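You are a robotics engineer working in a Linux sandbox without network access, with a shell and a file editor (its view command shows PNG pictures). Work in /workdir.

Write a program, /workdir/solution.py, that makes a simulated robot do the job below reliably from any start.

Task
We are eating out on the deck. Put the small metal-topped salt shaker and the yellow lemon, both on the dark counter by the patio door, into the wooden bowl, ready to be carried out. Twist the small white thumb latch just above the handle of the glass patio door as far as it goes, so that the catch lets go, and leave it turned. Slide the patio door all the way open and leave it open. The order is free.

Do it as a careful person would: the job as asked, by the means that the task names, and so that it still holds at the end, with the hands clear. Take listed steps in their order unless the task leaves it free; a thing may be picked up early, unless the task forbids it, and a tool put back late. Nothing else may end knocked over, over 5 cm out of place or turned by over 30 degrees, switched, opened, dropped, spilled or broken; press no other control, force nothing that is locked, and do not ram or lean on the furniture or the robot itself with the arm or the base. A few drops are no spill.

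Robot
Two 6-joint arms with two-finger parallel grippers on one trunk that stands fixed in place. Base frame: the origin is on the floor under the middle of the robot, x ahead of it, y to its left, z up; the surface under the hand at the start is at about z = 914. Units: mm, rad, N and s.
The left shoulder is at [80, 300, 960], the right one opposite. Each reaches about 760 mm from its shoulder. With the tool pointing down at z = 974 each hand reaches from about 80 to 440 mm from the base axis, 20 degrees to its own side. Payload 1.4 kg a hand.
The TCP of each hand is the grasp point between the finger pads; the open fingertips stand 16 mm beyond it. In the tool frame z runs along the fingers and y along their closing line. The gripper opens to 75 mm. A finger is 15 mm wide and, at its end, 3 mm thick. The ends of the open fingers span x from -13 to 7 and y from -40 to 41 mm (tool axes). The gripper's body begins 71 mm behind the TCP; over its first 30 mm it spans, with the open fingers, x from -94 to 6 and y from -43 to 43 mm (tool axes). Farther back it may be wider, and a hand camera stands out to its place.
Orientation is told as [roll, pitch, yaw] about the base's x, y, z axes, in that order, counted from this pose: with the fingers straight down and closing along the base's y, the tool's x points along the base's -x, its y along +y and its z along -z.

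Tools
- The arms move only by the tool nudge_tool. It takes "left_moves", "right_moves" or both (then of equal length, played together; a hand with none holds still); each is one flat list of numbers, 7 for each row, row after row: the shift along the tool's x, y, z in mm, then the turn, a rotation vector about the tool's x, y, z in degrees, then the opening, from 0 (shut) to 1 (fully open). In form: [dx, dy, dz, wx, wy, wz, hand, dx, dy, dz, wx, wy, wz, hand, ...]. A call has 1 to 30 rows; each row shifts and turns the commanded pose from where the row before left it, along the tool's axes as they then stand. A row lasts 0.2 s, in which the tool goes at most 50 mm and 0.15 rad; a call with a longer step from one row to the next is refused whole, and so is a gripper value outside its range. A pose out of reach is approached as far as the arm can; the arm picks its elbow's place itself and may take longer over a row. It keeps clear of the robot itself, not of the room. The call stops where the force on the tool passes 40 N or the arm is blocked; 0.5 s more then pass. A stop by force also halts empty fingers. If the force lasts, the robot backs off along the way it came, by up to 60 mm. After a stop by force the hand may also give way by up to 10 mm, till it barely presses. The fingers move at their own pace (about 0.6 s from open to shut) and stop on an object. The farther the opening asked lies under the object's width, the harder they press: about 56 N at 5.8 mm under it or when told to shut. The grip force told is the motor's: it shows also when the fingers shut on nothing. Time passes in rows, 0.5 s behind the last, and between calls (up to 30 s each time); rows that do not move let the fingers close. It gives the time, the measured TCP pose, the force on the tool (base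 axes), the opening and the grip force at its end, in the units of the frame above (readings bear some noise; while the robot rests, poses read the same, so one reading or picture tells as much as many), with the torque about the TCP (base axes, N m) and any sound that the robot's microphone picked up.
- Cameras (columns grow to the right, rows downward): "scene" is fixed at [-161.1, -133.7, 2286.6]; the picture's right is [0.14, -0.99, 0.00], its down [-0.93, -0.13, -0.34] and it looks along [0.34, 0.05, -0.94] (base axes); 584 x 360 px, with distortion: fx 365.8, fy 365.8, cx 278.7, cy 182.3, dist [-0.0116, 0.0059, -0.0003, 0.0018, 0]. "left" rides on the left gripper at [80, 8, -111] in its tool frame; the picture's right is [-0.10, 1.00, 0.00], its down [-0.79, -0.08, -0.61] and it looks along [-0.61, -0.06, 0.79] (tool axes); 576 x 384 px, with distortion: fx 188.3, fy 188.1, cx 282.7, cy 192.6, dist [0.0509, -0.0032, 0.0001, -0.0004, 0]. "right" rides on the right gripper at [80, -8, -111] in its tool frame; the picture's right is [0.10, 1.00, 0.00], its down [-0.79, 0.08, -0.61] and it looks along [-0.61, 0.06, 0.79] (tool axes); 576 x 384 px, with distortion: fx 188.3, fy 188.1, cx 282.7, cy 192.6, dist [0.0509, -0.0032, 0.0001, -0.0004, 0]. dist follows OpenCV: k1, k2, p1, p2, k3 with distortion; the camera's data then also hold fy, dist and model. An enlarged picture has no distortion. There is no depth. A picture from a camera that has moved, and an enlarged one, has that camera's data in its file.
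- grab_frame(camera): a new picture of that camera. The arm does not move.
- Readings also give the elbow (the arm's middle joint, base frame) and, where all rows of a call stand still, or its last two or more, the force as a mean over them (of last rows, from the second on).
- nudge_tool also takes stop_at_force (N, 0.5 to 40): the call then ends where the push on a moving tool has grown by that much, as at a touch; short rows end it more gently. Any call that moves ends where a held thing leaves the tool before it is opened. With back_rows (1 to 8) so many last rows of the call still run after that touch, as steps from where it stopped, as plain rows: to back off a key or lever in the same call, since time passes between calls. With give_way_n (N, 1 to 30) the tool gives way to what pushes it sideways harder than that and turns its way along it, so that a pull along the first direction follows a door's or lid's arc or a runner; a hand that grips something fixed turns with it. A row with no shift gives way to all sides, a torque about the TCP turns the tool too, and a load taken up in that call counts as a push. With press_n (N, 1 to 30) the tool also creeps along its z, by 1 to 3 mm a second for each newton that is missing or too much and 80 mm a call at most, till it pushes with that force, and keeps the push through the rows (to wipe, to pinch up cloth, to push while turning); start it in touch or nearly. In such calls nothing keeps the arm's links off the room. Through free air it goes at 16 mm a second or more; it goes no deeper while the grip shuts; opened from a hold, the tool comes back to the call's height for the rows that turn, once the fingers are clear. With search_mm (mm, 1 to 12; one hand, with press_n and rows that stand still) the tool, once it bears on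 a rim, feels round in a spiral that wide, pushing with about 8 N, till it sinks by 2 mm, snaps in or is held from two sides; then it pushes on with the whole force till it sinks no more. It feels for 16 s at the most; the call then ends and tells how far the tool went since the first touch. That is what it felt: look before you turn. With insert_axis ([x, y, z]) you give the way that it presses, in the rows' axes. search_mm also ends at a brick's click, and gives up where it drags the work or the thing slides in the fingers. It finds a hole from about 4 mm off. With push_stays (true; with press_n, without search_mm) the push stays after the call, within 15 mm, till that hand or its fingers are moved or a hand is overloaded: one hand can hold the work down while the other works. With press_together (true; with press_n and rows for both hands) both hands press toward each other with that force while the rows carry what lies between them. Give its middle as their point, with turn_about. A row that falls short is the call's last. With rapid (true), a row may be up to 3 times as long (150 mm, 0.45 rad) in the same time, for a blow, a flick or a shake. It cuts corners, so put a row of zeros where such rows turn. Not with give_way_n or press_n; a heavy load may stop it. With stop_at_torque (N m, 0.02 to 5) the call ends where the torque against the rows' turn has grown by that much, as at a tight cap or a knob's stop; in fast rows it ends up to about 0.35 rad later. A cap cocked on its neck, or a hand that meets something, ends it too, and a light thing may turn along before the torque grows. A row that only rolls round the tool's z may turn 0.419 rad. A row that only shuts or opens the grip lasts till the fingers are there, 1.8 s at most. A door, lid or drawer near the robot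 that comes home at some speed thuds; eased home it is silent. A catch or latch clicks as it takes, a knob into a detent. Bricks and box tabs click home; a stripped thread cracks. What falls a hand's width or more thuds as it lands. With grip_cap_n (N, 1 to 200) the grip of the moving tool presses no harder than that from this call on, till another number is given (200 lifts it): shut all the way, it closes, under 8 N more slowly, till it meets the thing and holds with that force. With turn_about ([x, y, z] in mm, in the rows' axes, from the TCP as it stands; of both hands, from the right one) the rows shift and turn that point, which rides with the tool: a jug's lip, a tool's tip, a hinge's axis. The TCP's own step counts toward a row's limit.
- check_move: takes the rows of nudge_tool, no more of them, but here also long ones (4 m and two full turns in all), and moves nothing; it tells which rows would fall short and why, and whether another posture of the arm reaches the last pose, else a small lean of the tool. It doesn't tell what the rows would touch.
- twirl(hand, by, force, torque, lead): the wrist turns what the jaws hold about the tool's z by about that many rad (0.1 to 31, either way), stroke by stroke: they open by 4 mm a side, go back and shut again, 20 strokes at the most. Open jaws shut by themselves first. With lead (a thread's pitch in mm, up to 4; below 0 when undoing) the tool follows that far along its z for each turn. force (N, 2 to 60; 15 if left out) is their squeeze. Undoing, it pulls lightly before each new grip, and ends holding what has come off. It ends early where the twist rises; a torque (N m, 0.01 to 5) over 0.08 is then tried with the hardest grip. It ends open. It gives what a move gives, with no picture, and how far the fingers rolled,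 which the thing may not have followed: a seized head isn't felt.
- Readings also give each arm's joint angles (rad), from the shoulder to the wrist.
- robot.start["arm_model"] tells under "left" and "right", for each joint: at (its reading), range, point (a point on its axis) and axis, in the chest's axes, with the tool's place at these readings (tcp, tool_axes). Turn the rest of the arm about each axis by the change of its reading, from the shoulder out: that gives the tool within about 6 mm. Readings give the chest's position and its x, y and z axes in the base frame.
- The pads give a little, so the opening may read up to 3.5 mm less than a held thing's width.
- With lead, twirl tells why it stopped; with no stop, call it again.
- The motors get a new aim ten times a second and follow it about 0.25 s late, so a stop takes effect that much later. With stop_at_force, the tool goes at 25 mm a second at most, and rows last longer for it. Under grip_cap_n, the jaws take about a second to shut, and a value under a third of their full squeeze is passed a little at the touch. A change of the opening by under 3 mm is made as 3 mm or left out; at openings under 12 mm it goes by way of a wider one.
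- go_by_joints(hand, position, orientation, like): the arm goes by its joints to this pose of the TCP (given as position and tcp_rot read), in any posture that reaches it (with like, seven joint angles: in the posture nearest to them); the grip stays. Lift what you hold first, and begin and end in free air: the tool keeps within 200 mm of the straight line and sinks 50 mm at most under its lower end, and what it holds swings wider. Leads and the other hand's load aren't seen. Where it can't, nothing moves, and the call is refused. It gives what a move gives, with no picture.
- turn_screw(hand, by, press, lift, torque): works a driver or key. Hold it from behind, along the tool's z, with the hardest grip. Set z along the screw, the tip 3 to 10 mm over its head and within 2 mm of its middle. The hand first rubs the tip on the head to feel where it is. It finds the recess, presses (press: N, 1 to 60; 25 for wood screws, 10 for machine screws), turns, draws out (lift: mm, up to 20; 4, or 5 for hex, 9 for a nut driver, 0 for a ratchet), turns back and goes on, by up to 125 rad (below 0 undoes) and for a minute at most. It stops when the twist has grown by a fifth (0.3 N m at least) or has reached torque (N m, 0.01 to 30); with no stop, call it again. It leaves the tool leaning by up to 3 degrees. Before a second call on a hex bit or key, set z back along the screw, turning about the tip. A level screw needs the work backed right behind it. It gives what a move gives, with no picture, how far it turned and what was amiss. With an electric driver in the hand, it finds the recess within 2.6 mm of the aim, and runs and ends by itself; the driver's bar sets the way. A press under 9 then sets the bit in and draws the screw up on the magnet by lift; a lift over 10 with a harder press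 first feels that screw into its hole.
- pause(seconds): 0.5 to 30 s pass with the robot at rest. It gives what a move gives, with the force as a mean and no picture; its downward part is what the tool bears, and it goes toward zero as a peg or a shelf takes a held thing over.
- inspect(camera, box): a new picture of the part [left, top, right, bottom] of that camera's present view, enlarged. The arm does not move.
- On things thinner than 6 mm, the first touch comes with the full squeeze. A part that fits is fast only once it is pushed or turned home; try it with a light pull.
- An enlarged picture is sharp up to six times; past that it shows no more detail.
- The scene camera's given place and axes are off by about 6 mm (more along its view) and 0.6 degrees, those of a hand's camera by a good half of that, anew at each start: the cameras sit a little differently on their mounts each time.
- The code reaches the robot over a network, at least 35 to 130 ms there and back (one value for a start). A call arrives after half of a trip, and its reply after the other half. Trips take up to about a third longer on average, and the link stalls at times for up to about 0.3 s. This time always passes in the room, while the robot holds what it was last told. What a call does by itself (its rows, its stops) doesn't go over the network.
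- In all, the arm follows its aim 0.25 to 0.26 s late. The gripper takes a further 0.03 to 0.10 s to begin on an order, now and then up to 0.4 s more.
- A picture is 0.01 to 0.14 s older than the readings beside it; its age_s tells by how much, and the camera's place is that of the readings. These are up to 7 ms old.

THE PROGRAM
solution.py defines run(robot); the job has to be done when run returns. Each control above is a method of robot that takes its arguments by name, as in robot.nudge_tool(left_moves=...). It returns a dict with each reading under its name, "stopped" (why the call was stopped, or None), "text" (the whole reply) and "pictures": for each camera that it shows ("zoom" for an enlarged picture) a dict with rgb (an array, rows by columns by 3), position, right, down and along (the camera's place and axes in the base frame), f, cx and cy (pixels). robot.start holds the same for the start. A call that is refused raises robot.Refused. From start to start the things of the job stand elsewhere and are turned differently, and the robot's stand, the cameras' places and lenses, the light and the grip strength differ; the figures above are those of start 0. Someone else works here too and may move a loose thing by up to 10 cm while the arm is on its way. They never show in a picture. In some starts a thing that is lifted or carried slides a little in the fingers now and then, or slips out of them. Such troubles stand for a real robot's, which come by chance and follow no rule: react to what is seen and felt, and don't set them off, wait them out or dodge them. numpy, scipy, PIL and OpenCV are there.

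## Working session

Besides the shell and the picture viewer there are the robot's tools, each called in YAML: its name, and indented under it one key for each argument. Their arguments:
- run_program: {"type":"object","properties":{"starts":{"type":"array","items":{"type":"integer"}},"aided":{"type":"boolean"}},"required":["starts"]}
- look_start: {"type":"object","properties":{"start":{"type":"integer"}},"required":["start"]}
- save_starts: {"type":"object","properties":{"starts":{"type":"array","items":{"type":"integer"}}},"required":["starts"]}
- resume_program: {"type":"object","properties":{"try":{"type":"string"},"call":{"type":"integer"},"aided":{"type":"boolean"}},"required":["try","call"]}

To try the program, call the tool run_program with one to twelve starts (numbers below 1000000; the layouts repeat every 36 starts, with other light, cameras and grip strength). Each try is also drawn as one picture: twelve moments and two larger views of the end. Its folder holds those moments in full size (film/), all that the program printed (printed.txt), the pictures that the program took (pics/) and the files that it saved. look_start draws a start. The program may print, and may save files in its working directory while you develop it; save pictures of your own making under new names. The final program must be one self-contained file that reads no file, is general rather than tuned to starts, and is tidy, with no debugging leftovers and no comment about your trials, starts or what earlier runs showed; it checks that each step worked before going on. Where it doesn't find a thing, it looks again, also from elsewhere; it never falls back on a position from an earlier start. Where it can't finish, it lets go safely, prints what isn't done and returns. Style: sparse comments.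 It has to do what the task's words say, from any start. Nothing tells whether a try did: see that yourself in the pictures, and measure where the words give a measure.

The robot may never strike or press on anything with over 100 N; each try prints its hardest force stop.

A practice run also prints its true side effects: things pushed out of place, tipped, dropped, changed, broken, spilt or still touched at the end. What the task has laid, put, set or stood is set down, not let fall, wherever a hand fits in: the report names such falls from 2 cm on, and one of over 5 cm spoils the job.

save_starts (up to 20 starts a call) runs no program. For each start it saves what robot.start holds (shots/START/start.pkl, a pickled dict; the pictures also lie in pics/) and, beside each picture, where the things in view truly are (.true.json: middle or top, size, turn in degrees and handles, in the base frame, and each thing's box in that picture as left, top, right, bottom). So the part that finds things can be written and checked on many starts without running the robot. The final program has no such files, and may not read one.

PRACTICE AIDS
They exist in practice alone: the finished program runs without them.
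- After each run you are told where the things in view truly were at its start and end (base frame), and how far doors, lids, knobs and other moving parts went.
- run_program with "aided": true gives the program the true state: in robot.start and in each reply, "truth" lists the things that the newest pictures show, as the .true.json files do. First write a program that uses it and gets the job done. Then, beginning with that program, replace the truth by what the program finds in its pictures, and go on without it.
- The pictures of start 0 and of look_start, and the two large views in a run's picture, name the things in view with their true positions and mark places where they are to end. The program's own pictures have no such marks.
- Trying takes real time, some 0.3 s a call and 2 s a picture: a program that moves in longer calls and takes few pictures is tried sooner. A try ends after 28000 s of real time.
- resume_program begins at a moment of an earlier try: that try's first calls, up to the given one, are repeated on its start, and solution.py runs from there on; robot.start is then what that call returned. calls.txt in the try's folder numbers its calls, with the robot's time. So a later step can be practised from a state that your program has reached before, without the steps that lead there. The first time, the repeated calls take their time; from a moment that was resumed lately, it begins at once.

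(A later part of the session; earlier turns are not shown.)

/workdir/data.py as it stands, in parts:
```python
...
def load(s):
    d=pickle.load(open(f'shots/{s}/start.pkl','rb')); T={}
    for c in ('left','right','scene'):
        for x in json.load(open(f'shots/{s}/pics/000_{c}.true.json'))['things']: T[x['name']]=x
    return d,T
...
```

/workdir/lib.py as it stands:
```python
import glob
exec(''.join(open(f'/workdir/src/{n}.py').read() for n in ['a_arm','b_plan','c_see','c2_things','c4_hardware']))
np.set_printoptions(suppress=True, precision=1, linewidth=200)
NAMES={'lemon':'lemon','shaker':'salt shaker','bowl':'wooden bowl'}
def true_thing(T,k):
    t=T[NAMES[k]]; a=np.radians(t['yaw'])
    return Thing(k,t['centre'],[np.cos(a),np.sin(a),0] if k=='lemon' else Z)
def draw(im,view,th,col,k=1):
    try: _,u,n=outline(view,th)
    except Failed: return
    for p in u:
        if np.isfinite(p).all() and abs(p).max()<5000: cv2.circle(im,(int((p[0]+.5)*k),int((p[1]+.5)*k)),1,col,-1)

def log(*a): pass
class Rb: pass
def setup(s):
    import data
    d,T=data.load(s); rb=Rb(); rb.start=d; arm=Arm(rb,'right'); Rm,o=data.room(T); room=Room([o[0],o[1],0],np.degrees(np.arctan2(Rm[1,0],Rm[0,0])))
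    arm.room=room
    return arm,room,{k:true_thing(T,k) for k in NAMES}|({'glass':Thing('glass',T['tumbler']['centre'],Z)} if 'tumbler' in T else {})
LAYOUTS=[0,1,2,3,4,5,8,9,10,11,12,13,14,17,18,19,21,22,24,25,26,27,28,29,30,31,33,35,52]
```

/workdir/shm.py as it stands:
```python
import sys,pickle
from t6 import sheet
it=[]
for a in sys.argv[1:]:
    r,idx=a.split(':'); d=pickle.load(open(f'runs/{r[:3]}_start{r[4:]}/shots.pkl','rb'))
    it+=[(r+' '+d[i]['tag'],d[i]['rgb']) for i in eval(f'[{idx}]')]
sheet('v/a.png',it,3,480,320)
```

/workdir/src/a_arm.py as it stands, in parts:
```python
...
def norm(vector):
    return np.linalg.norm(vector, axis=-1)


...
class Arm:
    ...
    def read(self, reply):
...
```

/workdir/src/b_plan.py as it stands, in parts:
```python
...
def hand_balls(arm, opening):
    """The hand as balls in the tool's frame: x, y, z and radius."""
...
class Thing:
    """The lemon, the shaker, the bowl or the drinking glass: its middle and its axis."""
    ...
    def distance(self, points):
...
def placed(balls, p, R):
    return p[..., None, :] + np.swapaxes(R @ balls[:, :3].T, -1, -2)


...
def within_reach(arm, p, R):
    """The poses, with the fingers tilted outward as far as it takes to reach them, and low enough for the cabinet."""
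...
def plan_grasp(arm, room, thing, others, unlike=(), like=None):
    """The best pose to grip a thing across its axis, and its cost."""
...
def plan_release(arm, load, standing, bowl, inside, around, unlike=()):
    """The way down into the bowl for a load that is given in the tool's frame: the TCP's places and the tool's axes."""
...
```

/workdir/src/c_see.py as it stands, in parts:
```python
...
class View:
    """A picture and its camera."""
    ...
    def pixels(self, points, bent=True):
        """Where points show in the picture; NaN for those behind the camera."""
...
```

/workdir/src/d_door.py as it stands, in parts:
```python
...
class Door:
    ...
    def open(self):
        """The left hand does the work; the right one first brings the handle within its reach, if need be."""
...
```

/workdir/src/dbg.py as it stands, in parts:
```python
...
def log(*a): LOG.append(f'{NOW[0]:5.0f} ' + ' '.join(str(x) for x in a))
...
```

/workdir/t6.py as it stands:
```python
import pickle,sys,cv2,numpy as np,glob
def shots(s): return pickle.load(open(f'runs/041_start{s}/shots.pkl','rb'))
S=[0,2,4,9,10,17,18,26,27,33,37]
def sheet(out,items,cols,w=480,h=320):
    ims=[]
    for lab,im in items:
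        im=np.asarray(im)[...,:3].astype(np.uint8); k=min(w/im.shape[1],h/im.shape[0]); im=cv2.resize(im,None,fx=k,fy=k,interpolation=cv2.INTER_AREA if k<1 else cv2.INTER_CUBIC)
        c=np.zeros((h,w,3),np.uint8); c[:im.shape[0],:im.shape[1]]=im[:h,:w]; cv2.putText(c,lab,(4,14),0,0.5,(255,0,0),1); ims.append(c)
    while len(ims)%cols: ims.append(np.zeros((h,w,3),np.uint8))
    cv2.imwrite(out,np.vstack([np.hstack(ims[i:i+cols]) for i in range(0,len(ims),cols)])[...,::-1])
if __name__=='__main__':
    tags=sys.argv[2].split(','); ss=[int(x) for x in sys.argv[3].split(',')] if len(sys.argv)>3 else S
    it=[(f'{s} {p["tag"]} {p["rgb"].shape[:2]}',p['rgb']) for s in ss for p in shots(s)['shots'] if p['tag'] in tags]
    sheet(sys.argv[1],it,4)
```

```bash
cd /workdir && cp fin_062.py solution.py; for s in 5021 5013 5025; do echo "== $s"; grep -vE "pic |also|in bowl|overlook|  settle|top " runs/063_start$s/log.txt | cut -c1-125; done; grep -A9 "sight bowl" runs/063_start5021/log.txt | tail -10 | cut -c1-120
```

```text
== 5021
    5 room [526.5 397.8   0. ] 45.208 1.7152368649372798 1
   10 glance bowl [ 521.1 -320.2  985. ] [0. 0. 1.] 1.00 [22.9  3.  15.4]
   17 glance lemon [ 744.5 -199.9  954.1] [0.2 1.  0. ] 1.00 [19.6 10.2 -3.9]
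   17 plan lemon [ 740.9 -194.7  959.1] 49.2
   22 sight lemon [ 724.3 -201.6  957. ] [0.2 1.  0. ] 0.87 [-20.2  -1.7   2.9]
   22 plan lemon [ 723.8 -200.1  956.8] 40.5
   25 sight lemon [ 725.  -205.4  955.8] [0.2 1.  0. ] 0.88 [-2.4 -0.1  4. ]
   30 gripped 52.0 [-3.7 -1.9  5.5] [4.3 0.4 2.4]
   35 glance bowl [ 521.1 -320.   983.5] [0. 0. 1.] 0.81 [18.5  7.3  2.4]
   35 release [  1.   -8.9 -19. ] [ 0.3 -0.1 -0.9] [-0.9 -0.2 -0.3]
   38 sight bowl [ 521.7 -315.5  976.9] [0. 0. 1.] 0.78 [ 0.6  4.5 -6.6]
   44 down [ 2.5 -0.5  0.1] [-2.6 -0.8 -0.5] 52.0
   44 let go [ 2.5 -0.5  0.1] True 9.861267805067541
   52    lies [ 11.8 -17.9 -19.1] [1.  0.1 0. ]
   56 glance shaker [610.3 -92.5 974.1] [0. 0. 1.] 0.82 [24.3 15.7  8.2]
   56 plan shaker [607.6 -93.5 982.3] 0.4
   58 sight shaker [604.7 -90.4 971.6] [0. 0. 1.] 0.73 [-5.6  2.1 -2.5]
   58 plan shaker [602.2 -91.4 979.7] 0.3
   60 sight shaker [601.8 -90.3 971.7] [0. 0. 1.] 0.63 [-3.1  0.   0.2]
   69 gripped 36.7 [ 2.8 -0.3  5.5] [-3.7 -2.  -0.1]
   73 glance bowl [ 521.9 -318.3  984. ] [0. 0. 1.] 0.87 [  7.6 -12.6   0.8]
   73 release [-3.7 23.7 -3.5] [ 0.3  0.6 -0.8] [-0.   0.1  1. ]
   78 sight bowl [ 520.  -317.3  977.2] [0. 0. 1.] 0.67 [-1.9  0.9 -6.8]
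   84 down [-1.1  1.1 -0.8] [0.9 1.8 1.2] 36.7
   84 let go [-1.1  1.1 -0.8] True 1.508538266864793
   94    lies [ 13.8 -24.8 -19.1] [1.  0.2 0. ]
   94    lies [-0.7 26.5 -3.5] [0. 0. 1.]
== 5013
    5 room [ 687.1 -174.3    0. ] 0.1760000000000014 1.7486990608514972 1
   10 glance bowl [ 171.2 -693.5  998.2] [0. 0. 1.] 0.93 [-26.    3.4  28.6]
   18 glance lemon [ 431.5 -731.8  979.4] [-1. -0.  0.] 0.88 [ 2.3 18.1  8.1]
   20 glance shaker [ 408.3 -665.5  978.3] [0. 0. 1.] 0.84 [ 17.   -5.9 -16.7]
   20 plan shaker [ 406.3 -662.7  987.1] 0.0
   22 sight shaker [ 407.  -660.4  971.9] [0. 0. 1.] 0.77 [-1.3  5.1 -6.4]
   22 plan shaker [ 405.  -657.7  980.8] 0.0
   24 sight shaker [ 403.2 -656.8  973.6] [0. 0. 1.] 0.79 [-3.8  3.6  1.7]
   29 gripped 37.0 [-1.   0.6  7.6] [0.7 0.1 0.9]
   38 down [-1.7  0.  -0.9] [ 2.4 -2.9  4.4] 37.0
   38 let go [-1.7  0.  -0.9] True 41.43636110660997
   44 glance lemon [ 429.7 -729.4  981.7] [-1. -0.  0.] 0.97 [ 3.  -6.  23.8]
   44 plan lemon [ 423.3 -725.9  985.2] 5.1
   46 sight lemon [ 429.8 -731.2  974.2] [-1. -0.  0.] 0.94 [ 0.1 -1.9 -7.5]
   46 plan lemon [ 420.9 -727.1  980.4] 4.9
   48 sight lemon [ 430.9 -728.6  970.6] [-1. -0.  0.] 0.94 [ 3.7  1.4 -5.7]
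   57 STOP right stopped in row 6 (right hand): the held thing left the tool; the commanded pose is now the
   57 gripped 18.7 [ 0.9  6.5 19.1] [ 6.6 -8.3  9.5]
   57 TROUBLE the lemon is not well in the grip
   70 glance bowl [ 171.7 -693.4  998.5] [0. 0. 1.] 0.95 [-25.7   3.5  28.9]
   78 glance lemon [ 437.5 -738.4  982.5] [ 1.  -0.2  0. ] 0.97 [-3.7 21.8 11. ]
   78 plan lemon [ 431.1 -735.   986.1] 5.4
   80 sight lemon [ 440.1 -738.4  975.9] [ 1.  -0.2  0. ] 0.95 [ 2.5  0.  -6.6]
   80 plan lemon [ 430.9 -733.2  981.6] 2.9
   83 sight lemon [ 439.4 -736.8  970.7] [ 1.  -0.2  0. ] 0.95 [ 2.3  0.2 -7.5]
   89 gripped 52.5 [-8.1 -0.9  6.5] [-7.6  8.5 -0.2]
   90 STOP right stopped in row 4 (right hand): the held thing left the tool; the commanded pose is now the
   90 TROUBLE the lemon slipped from the fingers
  103 glance bowl [ 171.2 -693.4  998.3] [0. 0. 1.] 0.96 [-26.2   3.4  28.7]
  111 glance lemon [ 416.8 -754.8  982.4] [-0.8  0.5  0. ] 1.00 [-6.1 23.3 11.1]
  111 plan lemon [ 414.3 -753.   979.9] 3.4
  113 sight lemon [ 417.5 -755.5  974.6] [-0.8  0.5  0. ] 0.99 [ 0.6 -0.7 -7.9]
  113 plan lemon [ 412.6 -751.8  973.9] 3.0
  116 sight lemon [ 418.2 -753.4  969.1] [-0.8  0.5  0. ] 1.00 [ 3.   0.3 -7.1]
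  123 gripped 53.1 [-11.6  -2.1  -7.6] [ 2.1 -3.   0.7]
  128 glance bowl [ 170.1 -694.   997.2] [0. 0. 1.] 0.82 [ 0.1 -3.9 -0.4]
  128 release [  8.9   1.  -11. ] [ 0.1 -0.3 -1. ] [-0.2  0.9  0.3]
  131 sight bowl [ 168.4 -691.2  983.8] [0. 0. 1.] 0.78 [ -1.7   2.8 -13.4]
  137 let go [-0.3 -2.8  1. ] False 5.006161004658679
  144    lies [  9.   -0.6 -19.1] [-0.1  1.   0. ]
  148 glance shaker [ 333.6 -625.8  974. ] [0. 0. 1.] 0.85 [ 21.7 -16.8   1.1]
  148 plan shaker [ 332.1 -622.5  983.2] 0.0
  150 sight shaker [ 330.6 -619.2  969.2] [0. 0. 1.] 0.78 [-3.   6.6 -4.8]
  150 plan shaker [ 329.2 -616.1  978.2] 0.0
  153 sight shaker [ 326.6 -616.4  970.5] [0. 0. 1.] 0.72 [-4.   2.9  1.4]
  161 gripped 36.5 [0.6 0.5 7.8] [ 0.5 -0.9  2.9]
  165 glance bowl [ 169.2 -694.9  998.7] [0. 0. 1.] 0.84 [  7.7 -13.3  17. ]
  165 release [-23.8  -3.4  -3.5] [-0.4 -0.2 -0.9] [-0.  0.  1.]
  169 sight bowl [ 177.  -696.2  991.7] [0. 0. 1.] 0.74 [ 7.7 -1.3 -7. ]
  175 let go [-3.5 -0.9  1.1] False -0.38880051395562987
  181    lies [ 23.1   0.9 -19.1] [-0.1  1.   0. ]
  181    lies [-23.9  -9.9  -3.5] [0. 0. 1.]
== 5025
    6 room [ 674.5 -147.9    0. ] -0.9439999999999986 1.4813142236737222 1
   12 glance bowl [ 230.3 -684.4  972.1] [0. 0. 1.] 0.95 [26.6  3.8  2.5]
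   20 glance lemon [ 427.3 -776.4  948.3] [ 0.8 -0.6  0. ] 1.00 [-20.4   8.2   3.1]
   21 glance shaker [ 369.5 -662.9  961.8] [0. 0. 1.] 0.70 [-6.   5.8 -1.9]
   21 plan shaker [ 370.7 -660.3  970. ] 0.7
   25 sight shaker [ 367.  -674.7  951.2] [0. 0. 1.] 0.49 [ -2.5 -11.7 -10.6]
   25 plan shaker [ 368.7 -670.8  960.2] 0.6
   29 sight shaker [ 362.5 -683.8  949.9] [0. 0. 1.] 0.30 [ -5.  -10.4  -2.2]
   34 gripped 37.2 [4.4 0.9 6.8] [-0.9  0.8 -0.2]
   36 STOP right stopped in row 4 (right hand): the held thing left the tool; the commanded pose is now the
   36 TROUBLE the shaker slipped from the fingers
   50 glance bowl [ 229.2 -684.1  973.4] [0. 0. 1.] 0.99 [25.3  4.4  3.8]
   57 glance lemon [ 427.5 -776.   948. ] [ 0.8 -0.6  0. ] 1.00 [-17.1   6.5   1.6]
   59 glance shaker [ 362.7 -659.5  962.1] [0. 0. 1.] 0.68 [-4.9  5.  -1.4]
   59 plan shaker [ 364.1 -657.2  970.1] 1.0
   63 sight shaker [ 361.  -668.4  954.5] [0. 0. 1.] 0.40 [-1.7 -8.8 -7.5]
   63 plan shaker [ 362.9 -665.2  963.1] 1.0
   66 sight shaker [ 357.8 -674.3  954.4] [0. 0. 1.] 0.27 [-3.7 -6.8 -0.7]
   66 TROUBLE the shaker is not where it was
   80 glance bowl [ 228.9 -684.3  973.4] [0. 0. 1.] 1.00 [25.2  4.6  3.8]
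   87 glance lemon [ 427.5 -776.8  947.6] [-0.8  0.6  0. ] 1.00 [-16.8   6.5   1.2]
   89 glance shaker [ 363.2 -660.3  960.5] [0. 0. 1.] 0.72 [-4.2  4.1 -2.6]
   89 plan shaker [ 356.7 -661.   976.3] 2.1
   92 sight shaker [ 366.2 -664.7  958.8] [0. 0. 1.] 0.62 [ 3.1 -4.4 -1.7]
   92 plan shaker [ 359.6 -665.4  974.8] 2.3
   95 sight shaker [ 363.3 -665.6  962.8] [0. 0. 1.] 0.52 [-2.8 -0.9  3.8]
  100 gripped 35.9 [ 1.8 -0.2 18.3] [ 1.7 -3.5  3.4]
  112 down [-1.   1.5  5.7] [-2.3 -1.2 11.5] 35.2
  112 let go [-1.   1.5  5.7] True 40.85161085362604
  120 glance lemon [ 425.9 -775.6  949.5] [-0.8  0.6  0. ] 1.00 [-3.   3.2  2.5]
  120 plan lemon [ 422.3 -768.8  951.8] 3.5
  122 sight lemon [ 427.7 -784.5  945.4] [-0.8  0.6  0. ] 0.98 [ 1.8 -8.9 -4.1]
  122 plan lemon [ 421.2 -772.7  951. ] 3.5
  126 sight lemon [ 425.2 -790.4  943.8] [-0.8  0.6  0. ] 0.99 [  0.5 -10.9  -4.9]
  133 gripped 54.8 [-3.9  1.3  6. ] [-3.6  5.5  0.8]
  138 glance bowl [ 227.4 -684.7  972.5] [0. 0. 1.] 0.83 [ 9.7  9.3 -0.9]
  138 release [  7.    5.6 -19. ] [ 0.3 -0.2 -0.9] [-0.9  0.4  0.3]
  141 sight bowl [ 226.3 -686.9  976.5] [0. 0. 1.] 0.81 [-1.1 -2.2  4. ]
  148 down [-0.8  0.9  6. ] [ 0.  -2.8  7.5] 54.8
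  148 let go [-0.8  0.9  6. ] True 15.866012813791894
  156    lies [ 15.1   8.3 -19.1] [-0.9  0.5  0. ]
  159 glance shaker [ 108.  -568.8  961.5] [0. 0. 1.] 0.72 [ 7.  19.8 -3.3]
  159 plan shaker [ 107.4 -565.5  970.4] 0.0
  161 sight shaker [ 106.  -570.8  961.4] [0. 0. 1.] 0.70 [-2.  -2.  -0.1]
  161 plan shaker [ 105.4 -567.3  970.4] 0.0
  164 sight shaker [ 103.3 -572.   961.7] [0. 0. 1.] 0.66 [-2.7 -1.3  0.2]
  169 gripped 37.0 [1.5 1.  8.3] [-0.1  2.   0. ]
  172 glance bowl [ 228.9 -684.4  972.5] [0. 0. 1.] 0.87 [-1.   6.4 -0.8]
  172 release [-12.2 -20.6  -3.5] [-0.1 -0.5 -0.9] [-0.  -0.1  1. ]
  175 sight bowl [ 225.9 -691.1  974.4] [0. 0. 1.] 0.86 [-3.  -6.7  1.9]
  182 down [-1.7 -1.3  3. ] [ 0.9 -5.4  5.8] 37.0
  182 let go [-1.7 -1.3  3. ] True 3.525638039462141
  189    lies [ 17.6  17.1 -19.1] [ 0.8 -0.6  0. ]
  189    lies [-14.1 -20.   -3.5] [0. 0. 1.]
   78 sight bowl [ 520.  -317.3  977.2] [0. 0. 1.] 0.67 [-1.9  0.9 -6.8]
   79   settle [ 3.4 -1.6  2.7] [ 3. -2.  3. -8.  2.  0.] [  3. -15.  11.  -8.   0.   4.]
   80   settle [ 4.4 -0.6  3.8] [ 3. -9.  7. -8.  1.  2.] [  3. -22.  15. -16.   0.   2.]
   82   settle [1.9 2.6 2.6] [  3. -16.  11. -12.   1.   2.] [ -3.   2. -14.   4.   4.  -8.]
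   82   settle [-1.8  2.8 -1.4] [-0. -7. -2. -4.  2. -3.] [-4.  8. -4. -7.  3. -5.]
   83   settle [-1.   2.8 -1.5] [-3. -1. -5. -9.  4. -6.] [-1.  8. -4. -6.  1. -3.]
   84 down [-1.1  1.1 -0.8] [0.9 1.8 1.2] 36.7
   84 let go [-1.1  1.1 -0.8] True 1.508538266864793
   94 pic 14 right
   94 top [ 1.1 -8.  -1.8] 0.98
```

```bash
cd /workdir && grep -A14 "46 plan lemon" runs/063_start5013/log.txt | cut -c1-120; python3 - <<'E'
import glob,re,numpy as np
np.set_printoptions(suppress=True,precision=1,linewidth=170)
rows=[]
for f in sorted(glob.glob('runs/0[4-6]*/log.txt')):
    L=open(f).read().splitlines(); kind=None; sh=[]
    for l in L:
        m=re.search(r'sight (lemon|shaker) \[([^\]]*)\] \[[^\]]*\] \S+ \[([^\]]*)\]',l)
        if m: kind=m[1]; sh.append(np.array(m[3].split(),float))
        m=re.search(r'gripped (\S+) \[([^\]]*)\] \[([^\]]*)\]',l)
        if m and kind=='lemon': rows.append([float(m[1]),*map(float,m[2].split()),float(m[3].split()[2]),sh[-1][2]])
r=np.array(rows); print(len(r)); print(np.percentile(r,[0,5,25,50,75,95,100],axis=0))
for lo,hi in ((-12,-2),(-2,2),(2,6),(6,8),(8,30)):
    k=(r[:,3]>=lo)&(r[:,3]<hi); print(lo,hi,k.sum(),np.sort(r[k,0])[:8], 'fz',r[k,4].mean().round(1))
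E
python3 shm.py 063_5013:9,10,11,16,17,18,23,24,25 2>&1 | tail -1; grep -E "pic |lemon" runs/063_start5013/log.txt | grep -B1 -E "sight lemon" | grep pic | tr '\n' ' '
```

```text
   46 plan lemon [ 420.9 -727.1  980.4] 4.9
   47   settle [-0.8 -1.6 -1.3] [-0. -2.  9. -5.  1. -2.] [ 2.  4. -4.  8. -2. -3.]
   48   settle [ 0.5 -1.1 -3. ] [ 1.  1.  3.  1. -1. -2.] [ 2.  4.  5. -8. -3.  1.]
   48 pic 9 right
   48 sight lemon [ 430.9 -728.6  970.6] [-1. -0.  0.] 0.94 [ 3.7  1.4 -5.7]
   49   settle [4.3 1.2 6.9] [ 2.  3.  4. -3. -2. -0.] [  4. -21.  13. -12.  -5.   5.]
   50   settle [1.9 0.6 3.8] [  4. -12.  12. -12.  -5.   3.] [ 2. -4. -6.  6. -5.  3.]
   51   settle [1.5 1.1 3.5] [  5. -15.   8.  -7.  -9.   5.] [ 1. -4. -8.  6.  0. -2.]
   52   settle [-6.6 -4.1 -9.9] [ 3. -9. -0. -0. -4.  2.] [ 0. 13. 18. -7.  2.  1.]
   53   settle [1.7 1.6 1.7] [ 3. -0. 12. -5. -3.  3.] [-2. -3. -1. -3.  2.  1.]
   57 STOP right stopped in row 6 (right hand): the held thing left the tool; the commanded pose is now the
   57 gripped 18.7 [ 0.9  6.5 19.1] [ 6.6 -8.3  9.5]
   57 TROUBLE the lemon is not well in the grip
   66 pic 10 zoom
   66 overlook 10 [('bowl', array([ 197., -697.,  970.]), array([0., 0., 1.]), np.float64(1.0)), ('lemon', array([ 466.,
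86
[[ 18.7 -11.6  -3.3  -7.6  -2.8 -10. ]
 [ 51.7  -7.6  -2.2  -2.8  -0.5  -6.8]
 [ 52.6  -6.1  -1.1  -0.1   0.1  -4.1]
 [ 53.6  -5.2  -0.2   5.    0.8  -0.8]
 [ 55.2  -3.7   0.8   6.7   2.    1.1]
 [ 59.6  -2.1   2.    9.1   3.9   3.8]
 [ 62.8   0.9   6.5  19.1   9.5   4.3]]
-12 -2 7 [51.7 51.9 53.1 53.1 55.2 58.  59.2] fz 0.5
-2 2 21 [51.8 51.8 52.2 52.3 52.3 52.5 52.6 53. ] fz 0.6
2 6 26 [51.7 52.  52.4 52.5 52.5 52.7 52.8 53. ] fz 1.6
6 8 21 [51.5 52.5 52.6 52.6 52.9 53.2 53.3 53.4] fz 0.5
8 30 11 [18.7 48.5 51.7 52.4 52.9 53.  53.  53.6] fz 2.5
   46 pic 8 right    48 pic 9 right    80 pic 14 right    83 pic 15 right   113 pic 20 right   116 pic 21 right 
```

```bash
cd /workdir && cat > t42.py <<'E'
from lib import *
import pickle,re
from t6 import sheet
arm,room,things=setup(9)
L=open('runs/063_start5013/log.txt').read().splitlines(); S=pickle.load(open('runs/063_start5013/shots.pkl','rb')); it=[]
for a,b in zip(L,L[1:]):
    m=re.search(r'sight lemon \[([^\]]*)\] \[([^\]]*)\]',b)
    if m:
        n=int(a.split()[2]); th=Thing('lemon',np.array(m[1].split(),float),np.array(m[2].split(),float)); th.axis/=norm(th.axis)
        v=View(S[n]); im=cv2.resize(S[n]['rgb'],None,fx=3,fy=3,interpolation=cv2.INTER_CUBIC); draw(im,v,th,(255,0,0),3)
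        c=(v.pixels(th.middle)*3).astype(int); it.append((f'{n} d={norm(th.middle-v.position):.0f}',im[max(c[1]-200,0):max(c[1]-200,0)+480,c[0]-360:c[0]+360].copy()))
sheet('v/a.png',it,3,480,320)
E
python3 t42.py
```

```text
(no output)
```

View /workdir/v/a.png

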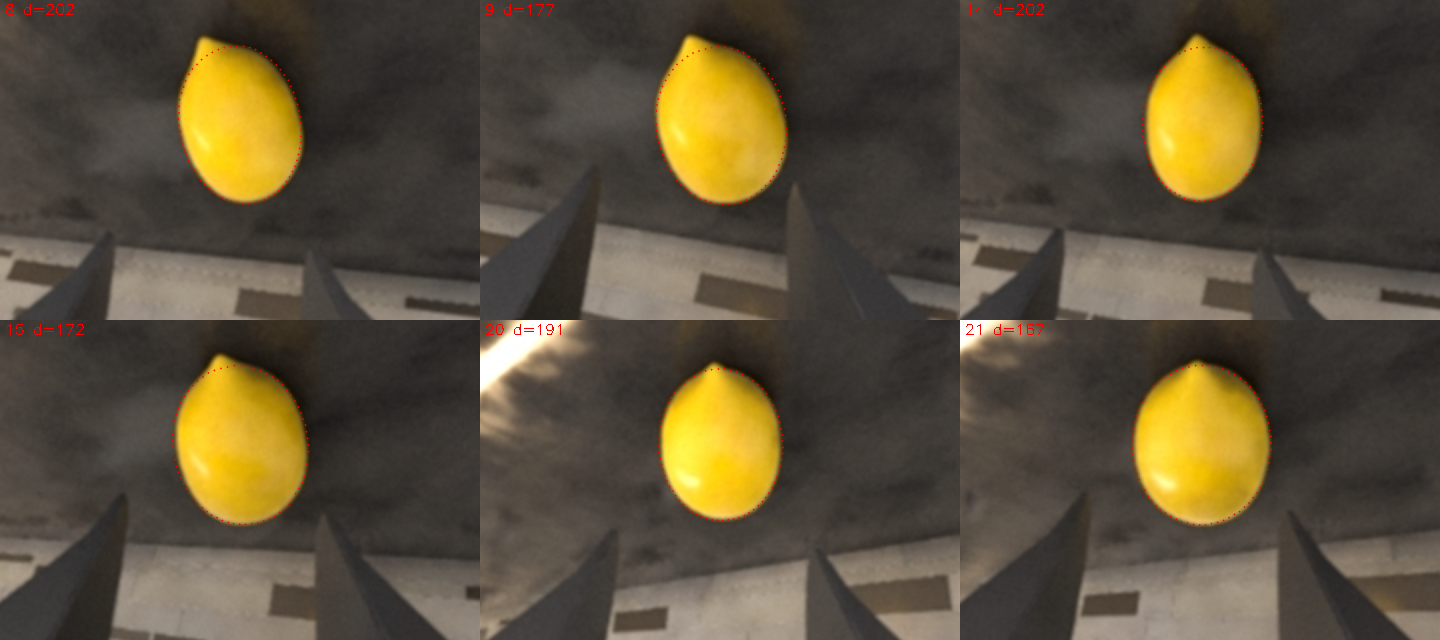

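```bash
cd /workdir && cat > t43.py <<'E'
from lib import *
rng=np.random.default_rng(0)
for s in (17,21,4,0,3,52):
    arm,room,things=setup(s); bowl=things['bowl']; th=things['shaker']
    for rep in range(3):
        b=rng.uniform(0,np.pi); inside=[Thing('lemon',bowl.middle+[*rng.uniform(-12,12,2),-19],[np.cos(b),np.sin(b),0])]
        p,R,c=plan_grasp(arm,room,th,[bowl]); load=Thing('shaker',R.T@(th.middle-p)*[1,0,1],R.T@th.axis); arm.opening=37
        places,R2=plan_release(arm,load,True,bowl,inside,[]); hb=hand_balls(arm,37); out=[]
        for pl in [places[0]+22*Z,*places,places[-1]-6*Z]:
            pp,RR=within_reach(arm,pl,R2); d=bowl.distance(placed(hb,pp,RR))-hb[:,3]; out.append(f'{d.min():.0f}@{hb[d.argmin()][:3].round().astype(int).tolist()}')
        print(s,'tilt',np.degrees(np.arccos(-R2[2,2])).round(),' '.join(out))
E
python3 t43.py
```

```text
17 tilt 40.0 21@[-3, -21, 15] 13@[-6, -20, 15] 7@[80, -8, -118] 7@[80, -8, -118] 5@[55, 0, -120] 3@[55, 0, -120]
17 tilt 40.0 23@[-6, -20, 15] 15@[-6, -20, 15] 1@[80, -8, -118] 2@[80, -8, -118] 1@[55, 0, -120] -1@[55, 0, -120]
17 tilt 40.0 24@[-6, -20, 15] 17@[80, -8, -118] -1@[80, -8, -118] 0@[80, -8, -118] 0@[55, 0, -120] -2@[55, 0, -120]
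21 tilt 40.0 22@[-6, 20, 15] 14@[-6, 20, 15] -0@[80, -8, -118] 0@[80, -8, -118] 1@[55, 0, -120] -1@[55, 0, -120]
21 tilt 40.0 21@[-3, -21, 15] 13@[-6, -20, 15] 5@[80, -8, -118] 5@[80, -8, -118] 3@[55, 0, -120] 1@[55, 0, -120]
21 tilt 40.0 21@[-3, 21, 15] 14@[-6, 20, 15] 1@[80, -8, -118] 1@[80, -8, -118] 2@[55, 0, -120] -1@[55, 0, -120]
4 tilt 28.0 28@[5, -25, 0] 16@[5, -29, -15] 9@[5, -33, -30] 7@[5, -40, -55] 7@[5, -43, -67] 2@[5, -43, -67]
4 tilt 28.0 24@[-6, 20, 15] 18@[-6, 20, 15] 17@[-6, 20, 15] 7@[80, -8, -118] 2@[80, -8, -118] -1@[80, -8, -118]
4 tilt 32.0 22@[-6, -20, 15] 15@[-6, -20, 15] 14@[80, -8, -118] 5@[80, -8, -118] 5@[80, -8, -118] 3@[80, -8, -118]
0 tilt 24.0 26@[-6, 20, 15] 19@[-19, 20, 0] 18@[-19, 20, 0] 14@[80, -8, -118] 7@[80, -8, -118] 2@[80, -8, -118]
0 tilt 28.0 30@[5, 25, 0] 19@[5, 29, -15] 12@[5, -36, -43] 8@[5, -40, -55] 6@[5, -43, -67] 3@[5, -43, -67]
0 tilt 28.0 26@[-6, 20, 15] 19@[-6, 20, 15] 19@[-6, 20, 15] 8@[80, -8, -118] 3@[80, -8, -118] -1@[80, -8, -118]
3 tilt 32.0 21@[-6, -20, 15] 15@[-6, -20, 15] 14@[-6, -20, 15] 6@[80, -8, -118] 5@[80, -8, -118] 4@[80, -8, -118]
3 tilt 32.0 25@[-6, -20, 15] 18@[-6, -20, 15] 12@[80, -8, -118] 2@[80, -8, -118] 2@[80, -8, -118] 0@[80, -8, -118]
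3 tilt 28.0 24@[-6, 20, 15] 18@[-6, 20, 15] 18@[-6, 20, 15] 7@[80, -8, -118] 2@[80, -8, -118] -2@[80, -8, -118]
52 tilt 32.0 23@[-6, -20, 15] 16@[-6, -20, 15] 13@[80, -8, -118] 3@[80, -8, -118] 2@[80, -8, -118] 1@[80, -8, -118]
52 tilt 40.0 22@[-3, 21, 15] 14@[-6, 20, 15] 3@[80, -8, -118] 4@[80, -8, -118] 4@[55, 0, -120] 2@[55, 0, -120]
52 tilt 32.0 33@[5, -25, 0] 20@[5, -29, -15] 10@[5, -36, -43] 5@[5, -40, -55] 4@[5, -43, -67] 1@[5, -43, -67]
```

```bash
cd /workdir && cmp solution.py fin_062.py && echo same
```

```text
same
```

run_program:
  starts: [5051,5052,5053,5054,5056,5058,5059,5062,5064,5065,5066,5067]

```text
start 5051: the program ran to its end; ended at 424 s after 270 calls; force stops 16, the hardest at 49 N; side effects: none; picture: runs/064_start5051/film.png
truly, at the start (base frame, mm): salt shaker middle [392.0, -513.0, 958.0], turned -110.0 degrees; wooden bowl middle [276.0, -715.0, 970.0], turned -166.0 degrees; lemon middle [458.0, -748.0, 942.0], turned 89.0 degrees; patio door latch middle [671.0, -102.0, 1132.0], turned to -0.0 degrees (shut 0.0, open 50.0); patio door middle [698.0, 297.0, 993.0], slid to 0.0 (shut 0.0, open 740.0); tumbler middle [350.0, -904.0, 960.0], turned -90.0 degrees
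truly, at the end (base frame, mm): salt shaker middle [299.0, -720.0, 966.0], turned -124.0 degrees; wooden bowl middle [276.0, -715.0, 970.0], turned -166.0 degrees; lemon middle [255.0, -702.0, 951.0], turned 85.0 degrees; patio door latch middle [671.0, 635.0, 1141.0], turned to 49.9 degrees (shut 0.0, open 50.0); patio door middle [698.0, 1037.0, 993.0], slid to 740.0 (shut 0.0, open 740.0)
truly, parts that move: patio door latch turns from 0 (shut) to 50 (open) degrees: -0 at the start, -0 to 50 on the way, 49.9 at the end; patio door slides from 0 (shut) to 740 (open) mm: 0 at the start, 0 to 740 on the way, 740 at the end; top counter drawer slides from 0 (shut) to 400 (open) mm: 0 at the start, 0 to 0 on the way, 0 at the end; fan wall switch turns from -6 (shut) to 6 (open) degrees: 6 at the start, 6 to 6 on the way, 6 at the end; counter light switch turns from -6 (shut) to 6 (open) degrees: 6 at the start, 6 to 6 on the way, 6 at the end

start 5052: the program ran to its end; ended at 348 s after 234 calls; force stops 5, the hardest at 46 N; side effects: none; picture: runs/064_start5052/film.png
truly, at the start (base frame, mm): salt shaker middle [439.0, -492.0, 958.0], turned -73.0 degrees; wooden bowl middle [231.0, -661.0, 970.0], turned -15.0 degrees; lemon middle [466.0, -701.0, 942.0], turned -145.0 degrees; patio door latch middle [671.0, -102.0, 1132.0], turned to -0.0 degrees (shut 0.0, open 50.0); patio door middle [698.0, 297.0, 993.0], slid to 0.0 (shut 0.0, open 740.0)
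truly, at the end (base frame, mm): salt shaker middle [254.0, -662.0, 966.0], turned -57.0 degrees; wooden bowl middle [231.0, -661.0, 970.0], turned -15.0 degrees; lemon middle [204.0, -663.0, 951.0], turned -84.0 degrees; patio door latch middle [671.0, 635.0, 1141.0], turned to 49.9 degrees (shut 0.0, open 50.0); patio door middle [698.0, 1037.0, 993.0], slid to 740.0 (shut 0.0, open 740.0); tumbler middle [350.0, -876.0, 960.0], turned -90.0 degrees
truly, parts that move: patio door latch turns from 0 (shut) to 50 (open) degrees: -0 at the start, -0 to 50 on the way, 49.9 at the end; patio door slides from 0 (shut) to 740 (open) mm: 0 at the start, 0 to 740 on the way, 740 at the end; top counter drawer slides from 0 (shut) to 400 (open) mm: 0 at the start, 0 to 0 on the way, 0 at the end; fan wall switch turns from -6 (shut) to 6 (open) degrees: 6 at the start, 6 to 6 on the way, 6 at the end; counter light switch turns from -6 (shut) to 6 (open) degrees: 6 at the start, 6 to 6 on the way, 6 at the end

start 5053: the program ran to its end; ended at 633 s after 411 calls; force stops 9, the hardest at 49 N; side effects: none; picture: runs/064_start5053/film.png
truly, at the start (base frame, mm): salt shaker middle [461.0, -554.0, 958.0], turned 35.0 degrees; wooden bowl middle [206.0, -658.0, 970.0], turned -96.0 degrees; lemon middle [423.0, -718.0, 942.0], turned 162.0 degrees; patio door middle [748.0, 247.0, 993.0], slid to 0.0 (shut 0.0, open 740.0)
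truly, at the end (base frame, mm): salt shaker middle [228.0, -663.0, 966.0], turned 40.0 degrees; wooden bowl middle [206.0, -658.0, 970.0], turned -96.0 degrees; lemon middle [182.0, -650.0, 951.0], turned 88.0 degrees; patio door latch middle [721.0, 585.0, 1141.0], turned to 49.9 degrees (shut 0.0, open 50.0); patio door middle [748.0, 987.0, 993.0], slid to 740.0 (shut 0.0, open 740.0)
truly, parts that move: patio door slides from 0 (shut) to 740 (open) mm: 0 at the start, 0 to 740 on the way, 740 at the end; top counter drawer slides from 0 (shut) to 400 (open) mm: 0 at the start, 0 to 0 on the way, 0 at the end; fan wall switch turns from -6 (shut) to 6 (open) degrees: 6 at the start, 6 to 6 on the way, 6 at the end; counter light switch turns from -6 (shut) to 6 (open) degrees: 6 at the start, 6 to 6 on the way, 6 at the end; patio door latch turns from 0 (shut) to 50 (open) degrees: -0 at the start, -0 to 50 on the way, 49.9 at the end

start 5054: the program ran to its end; ended at 416 s after 277 calls; force stops 9, the hardest at 55 N; side effects: none; picture: runs/064_start5054/film.png
truly, at the start (base frame, mm): salt shaker middle [443.0, -572.0, 958.0], turned -57.0 degrees; wooden bowl middle [236.0, -694.0, 970.0], turned -153.0 degrees; lemon middle [438.0, -714.0, 942.0], turned 32.0 degrees; patio door middle [748.0, 247.0, 993.0], slid to 0.0 (shut 0.0, open 740.0); tumbler middle [400.0, -867.0, 960.0], turned -90.0 degrees
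truly, at the end (base frame, mm): salt shaker middle [211.0, -701.0, 966.0], turned -11.0 degrees; wooden bowl middle [232.0, -693.0, 970.0], turned -148.0 degrees; lemon middle [258.0, -689.0, 951.0], turned -80.0 degrees; patio door latch middle [721.0, 585.0, 1141.0], turned to 49.9 degrees (shut 0.0, open 50.0); patio door middle [748.0, 987.0, 993.0], slid to 740.0 (shut 0.0, open 740.0); tumbler middle [400.0, -867.0, 960.0], turned -90.0 degrees
truly, parts that move: patio door slides from 0 (shut) to 740 (open) mm: 0 at the start, 0 to 740 on the way, 740 at the end; top counter drawer slides from 0 (shut) to 400 (open) mm: 0 at the start, 0 to 0 on the way, 0 at the end; fan wall switch turns from -6 (shut) to 6 (open) degrees: 6 at the start, 6 to 6 on the way, 6 at the end; counter light switch turns from -6 (shut) to 6 (open) degrees: 6 at the start, 6 to 6 on the way, 6 at the end; patio door latch turns from 0 (shut) to 50 (open) degrees: -0 at the start, -0 to 50 on the way, 49.9 at the end

start 5056: the program ran to its end; ended at 874 s after 590 calls; force stops 11, the hardest at 47 N; side effects: wooden bowl tipped; wooden bowl was pushed out of place; bowl of fruit lemon6 is still touched; picture: runs/064_start5056/film.png
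truly, at the start (base frame, mm): salt shaker middle [463.0, -642.0, 958.0], turned 138.0 degrees; wooden bowl middle [234.0, -670.0, 970.0], turned -124.0 degrees; lemon middle [456.0, -728.0, 942.0], turned 8.0 degrees; patio door middle [698.0, 297.0, 993.0], slid to 0.0 (shut 0.0, open 740.0); top counter drawer middle [253.0, -827.0, 802.0], slid to 0.0 (shut 0.0, open 400.0)
truly, at the end (base frame, mm): salt shaker middle [240.0, -636.0, 933.0], turned -113.0 degrees; wooden bowl middle [200.0, -504.0, 982.0], turned -89.0 degrees; lemon middle [141.0, -369.0, 881.0], turned 173.0 degrees; patio door latch middle [671.0, 635.0, 1141.0], turned to 49.9 degrees (shut 0.0, open 50.0); patio door middle [698.0, 1037.0, 993.0], slid to 740.0 (shut 0.0, open 740.0)
truly, parts that move: patio door slides from 0 (shut) to 740 (open) mm: 0 at the start, 0 to 740 on the way, 740 at the end; top counter drawer slides from 0 (shut) to 400 (open) mm: 0 at the start, 0 to 0 on the way, 0 at the end; fan wall switch turns from -6 (shut) to 6 (open) degrees: 6 at the start, 6 to 6 on the way, 6 at the end; counter light switch turns from -6 (shut) to 6 (open) degrees: 6 at the start, 6 to 6 on the way, 6 at the end; patio door latch turns from 0 (shut) to 50 (open) degrees: -0 at the start, -0 to 50 on the way, 49.9 at the end
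Trying again: the bowl is not where it was.
Trying again: the bowl is nowhere to be seen.
Trying again: the bowl is nowhere to be seen.
Trying again: the bowl is nowhere to be seen.
Trying again: the bowl is nowhere to be seen.
Trying again: the bowl is nowhere to be seen.
Trying again: the bowl is nowhere to be seen.
Trying again: the bowl is nowhere to be seen.
Trying again: the bowl is nowhere to be seen.
Trying again: the bowl is nowhere to be seen.
Trying again: the bowl is nowhere to be seen.
The lemon and the shaker are not both in the bowl: every attempt went wrong.

start 5058: the program ran to its end; ended at 493 s after 305 calls; force stops 7, the hardest at 54 N; side effects: none; picture: runs/064_start5058/film.png
truly, at the start (base frame, mm): salt shaker middle [414.0, -639.0, 958.0], turned 75.0 degrees; wooden bowl middle [218.0, -684.0, 970.0], turned 40.0 degrees; lemon middle [466.0, -733.0, 942.0], turned -138.0 degrees; patio door latch middle [671.0, -102.0, 1132.0], turned to -0.0 degrees (shut 0.0, open 50.0); patio door middle [698.0, 297.0, 993.0], slid to 0.0 (shut 0.0, open 740.0); top counter drawer middle [253.0, -827.0, 802.0], slid to 0.0 (shut 0.0, open 400.0); tumbler middle [350.0, -904.0, 960.0], turned -90.0 degrees
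truly, at the end (base frame, mm): salt shaker middle [241.0, -688.0, 966.0], turned 134.0 degrees; wooden bowl middle [218.0, -684.0, 970.0], turned 40.0 degrees; lemon middle [194.0, -691.0, 952.0], turned -84.0 degrees; patio door latch middle [671.0, 635.0, 1141.0], turned to 49.9 degrees (shut 0.0, open 50.0); patio door middle [698.0, 1037.0, 993.0], slid to 740.0 (shut 0.0, open 740.0)
truly, parts that move: patio door latch turns from 0 (shut) to 50 (open) degrees: -0 at the start, -0 to 50 on the way, 49.9 at the end; patio door slides from 0 (shut) to 740 (open) mm: 0 at the start, 0 to 740 on the way, 740 at the end; top counter drawer slides from 0 (shut) to 400 (open) mm: 0 at the start, 0 to 0 on the way, 0 at the end; fan wall switch turns from -6 (shut) to 6 (open) degrees: 6 at the start, 6 to 6 on the way, 6 at the end; counter light switch turns from -6 (shut) to 6 (open) degrees: 6 at the start, 6 to 6 on the way, 6 at the end; middle counter drawer slides from 0 (shut) to 400 (open) mm: 0 at the start, 0 to 0 on the way, 0 at the end

start 5059: the program ran to its end; ended at 515 s after 339 calls; force stops 15, the hardest at 52 N; side effects: none; picture: runs/064_start5059/film.png
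truly, at the start (base frame, mm): salt shaker middle [454.0, -647.0, 958.0], turned 84.0 degrees; wooden bowl middle [239.0, -687.0, 970.0], turned -106.0 degrees; lemon middle [486.0, -745.0, 942.0], turned 83.0 degrees; patio door middle [748.0, 247.0, 993.0], slid to 0.0 (shut 0.0, open 740.0); top counter drawer middle [303.0, -877.0, 802.0], slid to 0.0 (shut 0.0, open 400.0)
truly, at the end (base frame, mm): salt shaker middle [261.0, -683.0, 966.0], turned 92.0 degrees; wooden bowl middle [239.0, -687.0, 970.0], turned -107.0 degrees; lemon middle [214.0, -679.0, 953.0], turned 101.0 degrees; patio door latch middle [721.0, 585.0, 1141.0], turned to 49.9 degrees (shut 0.0, open 50.0); patio door middle [748.0, 987.0, 993.0], slid to 740.0 (shut 0.0, open 740.0)
truly, parts that move: patio door slides from 0 (shut) to 740 (open) mm: 0 at the start, 0 to 740 on the way, 740 at the end; top counter drawer slides from 0 (shut) to 400 (open) mm: 0 at the start, 0 to 0 on the way, 0 at the end; fan wall switch turns from -6 (shut) to 6 (open) degrees: 6 at the start, 6 to 6 on the way, 6 at the end; counter light switch turns from -6 (shut) to 6 (open) degrees: 6 at the start, 6 to 6 on the way, 6 at the end; patio door latch turns from 0 (shut) to 50 (open) degrees: -0 at the start, -0 to 50 on the way, 49.9 at the end

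start 5062: the program ran to its end; ended at 752 s after 509 calls; force stops 48, the hardest at 54 N; side effects: none; picture: runs/064_start5062/film.png
truly, at the start (base frame, mm): salt shaker middle [499.0, -573.0, 958.0], turned 122.0 degrees; wooden bowl middle [258.0, -612.0, 970.0], turned 53.0 degrees; lemon middle [460.0, -780.0, 942.0], turned -124.0 degrees; patio door latch middle [721.0, -152.0, 1132.0], turned to -0.0 degrees (shut 0.0, open 50.0); patio door middle [748.0, 247.0, 993.0], slid to 0.0 (shut 0.0, open 740.0); top counter drawer middle [303.0, -877.0, 802.0], slid to 0.0 (shut 0.0, open 400.0); tumbler middle [400.0, -949.0, 960.0], turned -90.0 degrees
truly, at the end (base frame, mm): salt shaker middle [273.0, -595.0, 948.0], turned 41.0 degrees; wooden bowl middle [258.0, -611.0, 970.0], turned 52.0 degrees; lemon middle [233.0, -621.0, 951.0], turned -66.0 degrees; patio door latch middle [721.0, 585.0, 1141.0], turned to 49.9 degrees (shut 0.0, open 50.0); patio door middle [748.0, 987.0, 993.0], slid to 740.0 (shut 0.0, open 740.0)
truly, parts that move: patio door latch turns from 0 (shut) to 50 (open) degrees: -0 at the start, -0 to 50 on the way, 49.9 at the end; patio door slides from 0 (shut) to 740 (open) mm: 0 at the start, 0 to 740 on the way, 740 at the end; top counter drawer slides from 0 (shut) to 400 (open) mm: 0 at the start, 0 to 0 on the way, 0 at the end; fan wall switch turns from -6 (shut) to 6 (open) degrees: 6 at the start, 6 to 6 on the way, 6 at the end; counter light switch turns from -6 (shut) to 6 (open) degrees: 6 at the start, 6 to 6 on the way, 6 at the end; middle counter drawer slides from 0 (shut) to 400 (open) mm: 0 at the start, 0 to 0 on the way, 0 at the end
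Trying again: the shaker slipped from the fingers.

start 5064: the program ran to its end; ended at 568 s after 358 calls; force stops 8, the hardest at 45 N; side effects: none; picture: runs/064_start5064/film.png
truly, at the start (base frame, mm): salt shaker middle [443.0, -581.0, 958.0], turned 180.0 degrees; wooden bowl middle [248.0, -665.0, 970.0], turned -92.0 degrees; lemon middle [454.0, -730.0, 942.0], turned -18.0 degrees; patio door latch middle [671.0, -102.0, 1132.0], turned to -0.0 degrees (shut 0.0, open 50.0); patio door middle [698.0, 297.0, 993.0], slid to 0.0 (shut 0.0, open 740.0); top counter drawer middle [253.0, -827.0, 802.0], slid to 0.0 (shut 0.0, open 400.0); tumbler middle [308.0, -850.0, 960.0], turned -90.0 degrees
truly, at the end (base frame, mm): salt shaker middle [238.0, -687.0, 968.0], turned 137.0 degrees; wooden bowl middle [251.0, -669.0, 970.0], turned -100.0 degrees; lemon middle [263.0, -649.0, 950.0], turned -24.0 degrees; patio door latch middle [671.0, 635.0, 1141.0], turned to 49.9 degrees (shut 0.0, open 50.0); patio door middle [698.0, 1037.0, 993.0], slid to 740.0 (shut 0.0, open 740.0); tumbler middle [308.0, -850.0, 960.0], turned -90.0 degrees
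truly, parts that move: patio door latch turns from 0 (shut) to 50 (open) degrees: -0 at the start, -0 to 50 on the way, 49.9 at the end; patio door slides from 0 (shut) to 740 (open) mm: 0 at the start, 0 to 740 on the way, 740 at the end; top counter drawer slides from 0 (shut) to 400 (open) mm: 0 at the start, 0 to 0 on the way, 0 at the end; fan wall switch turns from -6 (shut) to 6 (open) degrees: 6 at the start, 6 to 6 on the way, 6 at the end; counter light switch turns from -6 (shut) to 6 (open) degrees: 6 at the start, 6 to 6 on the way, 6 at the end; middle counter drawer slides from 0 (shut) to 400 (open) mm: 0 at the start, 0 to 0 on the way, 0 at the end

start 5065: the program ran to its end; ended at 482 s after 314 calls; force stops 17, the hardest at 61 N; side effects: none; picture: runs/064_start5065/film.png
truly, at the start (base frame, mm): salt shaker middle [433.0, -620.0, 958.0], turned 40.0 degrees; wooden bowl middle [214.0, -648.0, 970.0], turned 137.0 degrees; lemon middle [424.0, -756.0, 942.0], turned -155.0 degrees; patio door latch middle [721.0, -152.0, 1132.0], turned to -0.0 degrees (shut 0.0, open 50.0); patio door middle [748.0, 247.0, 993.0], slid to 0.0 (shut 0.0, open 740.0)
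truly, at the end (base frame, mm): salt shaker middle [235.0, -648.0, 966.0], turned 100.0 degrees; wooden bowl middle [214.0, -648.0, 970.0], turned 137.0 degrees; lemon middle [188.0, -648.0, 951.0], turned -92.0 degrees; patio door latch middle [721.0, 585.0, 1141.0], turned to 49.9 degrees (shut 0.0, open 50.0); patio door middle [748.0, 987.0, 993.0], slid to 740.0 (shut 0.0, open 740.0); tumbler middle [400.0, -867.0, 960.0], turned -90.0 degrees
truly, parts that move: patio door latch turns from 0 (shut) to 50 (open) degrees: -0 at the start, -0 to 50 on the way, 49.9 at the end; patio door slides from 0 (shut) to 740 (open) mm: 0 at the start, 0 to 740 on the way, 740 at the end; top counter drawer slides from 0 (shut) to 400 (open) mm: 0 at the start, 0 to 0 on the way, 0 at the end; fan wall switch turns from -6 (shut) to 6 (open) degrees: 6 at the start, 6 to 6 on the way, 6 at the end; counter light switch turns from -6 (shut) to 6 (open) degrees: 6 at the start, 6 to 6 on the way, 6 at the end

start 5066: the program ran to its end; ended at 357 s after 239 calls; force stops 4, the hardest at 45 N; side effects: none; picture: runs/064_start5066/film.png
truly, at the start (base frame, mm): salt shaker middle [329.0, -541.0, 958.0], turned -6.0 degrees; wooden bowl middle [45.0, -655.0, 970.0], turned -54.0 degrees; lemon middle [258.0, -688.0, 942.0], turned -133.0 degrees; patio door middle [598.0, 297.0, 993.0], slid to 0.0 (shut 0.0, open 740.0); tumbler middle [197.0, -850.0, 960.0], turned -90.0 degrees; top counter drawer middle [153.0, -827.0, 802.0], slid to 0.0 (shut 0.0, open 400.0)
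truly, at the end (base frame, mm): salt shaker middle [64.0, -668.0, 966.0], turned 31.0 degrees; wooden bowl middle [44.0, -657.0, 970.0], turned -51.0 degrees; lemon middle [19.0, -649.0, 951.0], turned -106.0 degrees; patio door latch middle [571.0, 635.0, 1141.0], turned to 49.9 degrees (shut 0.0, open 50.0); patio door middle [598.0, 1037.0, 993.0], slid to 740.0 (shut 0.0, open 740.0); fan wall switch middle [533.0, -796.0, 1092.0], turned to 6.0 degrees (shut -6.0, open 6.0); tumbler middle [197.0, -850.0, 960.0], turned -90.0 degrees; cookbook middle [355.0, -766.0, 1468.0], turned -91.0 degrees
truly, parts that move: patio door slides from 0 (shut) to 740 (open) mm: 0 at the start, 0 to 740 on the way, 740 at the end; top counter drawer slides from 0 (shut) to 400 (open) mm: 0 at the start, 0 to 0 on the way, 0 at the end; middle counter drawer slides from 0 (shut) to 400 (open) mm: 0 at the start, 0 to 0 on the way, 0 at the end; fan wall switch turns from -6 (shut) to 6 (open) degrees: 6 at the start, 6 to 6 on the way, 6 at the end; counter light switch turns from -6 (shut) to 6 (open) degrees: 6 at the start, 6 to 6 on the way, 6 at the end; patio door latch turns from 0 (shut) to 50 (open) degrees: -0 at the start, -0 to 50 on the way, 49.9 at the end

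start 5067: the program ran to its end; ended at 449 s after 296 calls; force stops 7, the hardest at 46 N; side effects: none; picture: runs/064_start5067/film.png
truly, at the start (base frame, mm): salt shaker middle [381.0, -637.0, 958.0], turned 95.0 degrees; wooden bowl middle [158.0, -678.0, 970.0], turned 133.0 degrees; lemon middle [375.0, -726.0, 942.0], turned 99.0 degrees; patio door latch middle [671.0, -102.0, 1132.0], turned to -0.0 degrees (shut 0.0, open 50.0); patio door middle [698.0, 297.0, 993.0], slid to 0.0 (shut 0.0, open 740.0)
truly, at the end (base frame, mm): salt shaker middle [181.0, -676.0, 966.0], turned 141.0 degrees; wooden bowl middle [158.0, -678.0, 970.0], turned 133.0 degrees; lemon middle [134.0, -680.0, 950.0], turned 92.0 degrees; patio door latch middle [671.0, 635.0, 1141.0], turned to 49.9 degrees (shut 0.0, open 50.0); patio door middle [698.0, 1037.0, 993.0], slid to 740.0 (shut 0.0, open 740.0)
truly, parts that move: patio door latch turns from 0 (shut) to 50 (open) degrees: -0 at the start, -0 to 50 on the way, 49.9 at the end; patio door slides from 0 (shut) to 740 (open) mm: 0 at the start, 0 to 740 on the way, 740 at the end; top counter drawer slides from 0 (shut) to 400 (open) mm: 0 at the start, 0 to 0 on the way, 0 at the end; fan wall switch turns from -6 (shut) to 6 (open) degrees: 6 at the start, 6 to 6 on the way, 6 at the end; counter light switch turns from -6 (shut) to 6 (open) degrees: 6 at the start, 6 to 6 on the way, 6 at the end; middle counter drawer slides from 0 (shut) to 400 (open) mm: 0 at the start, 0 to 0 on the way, 0 at the end
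```

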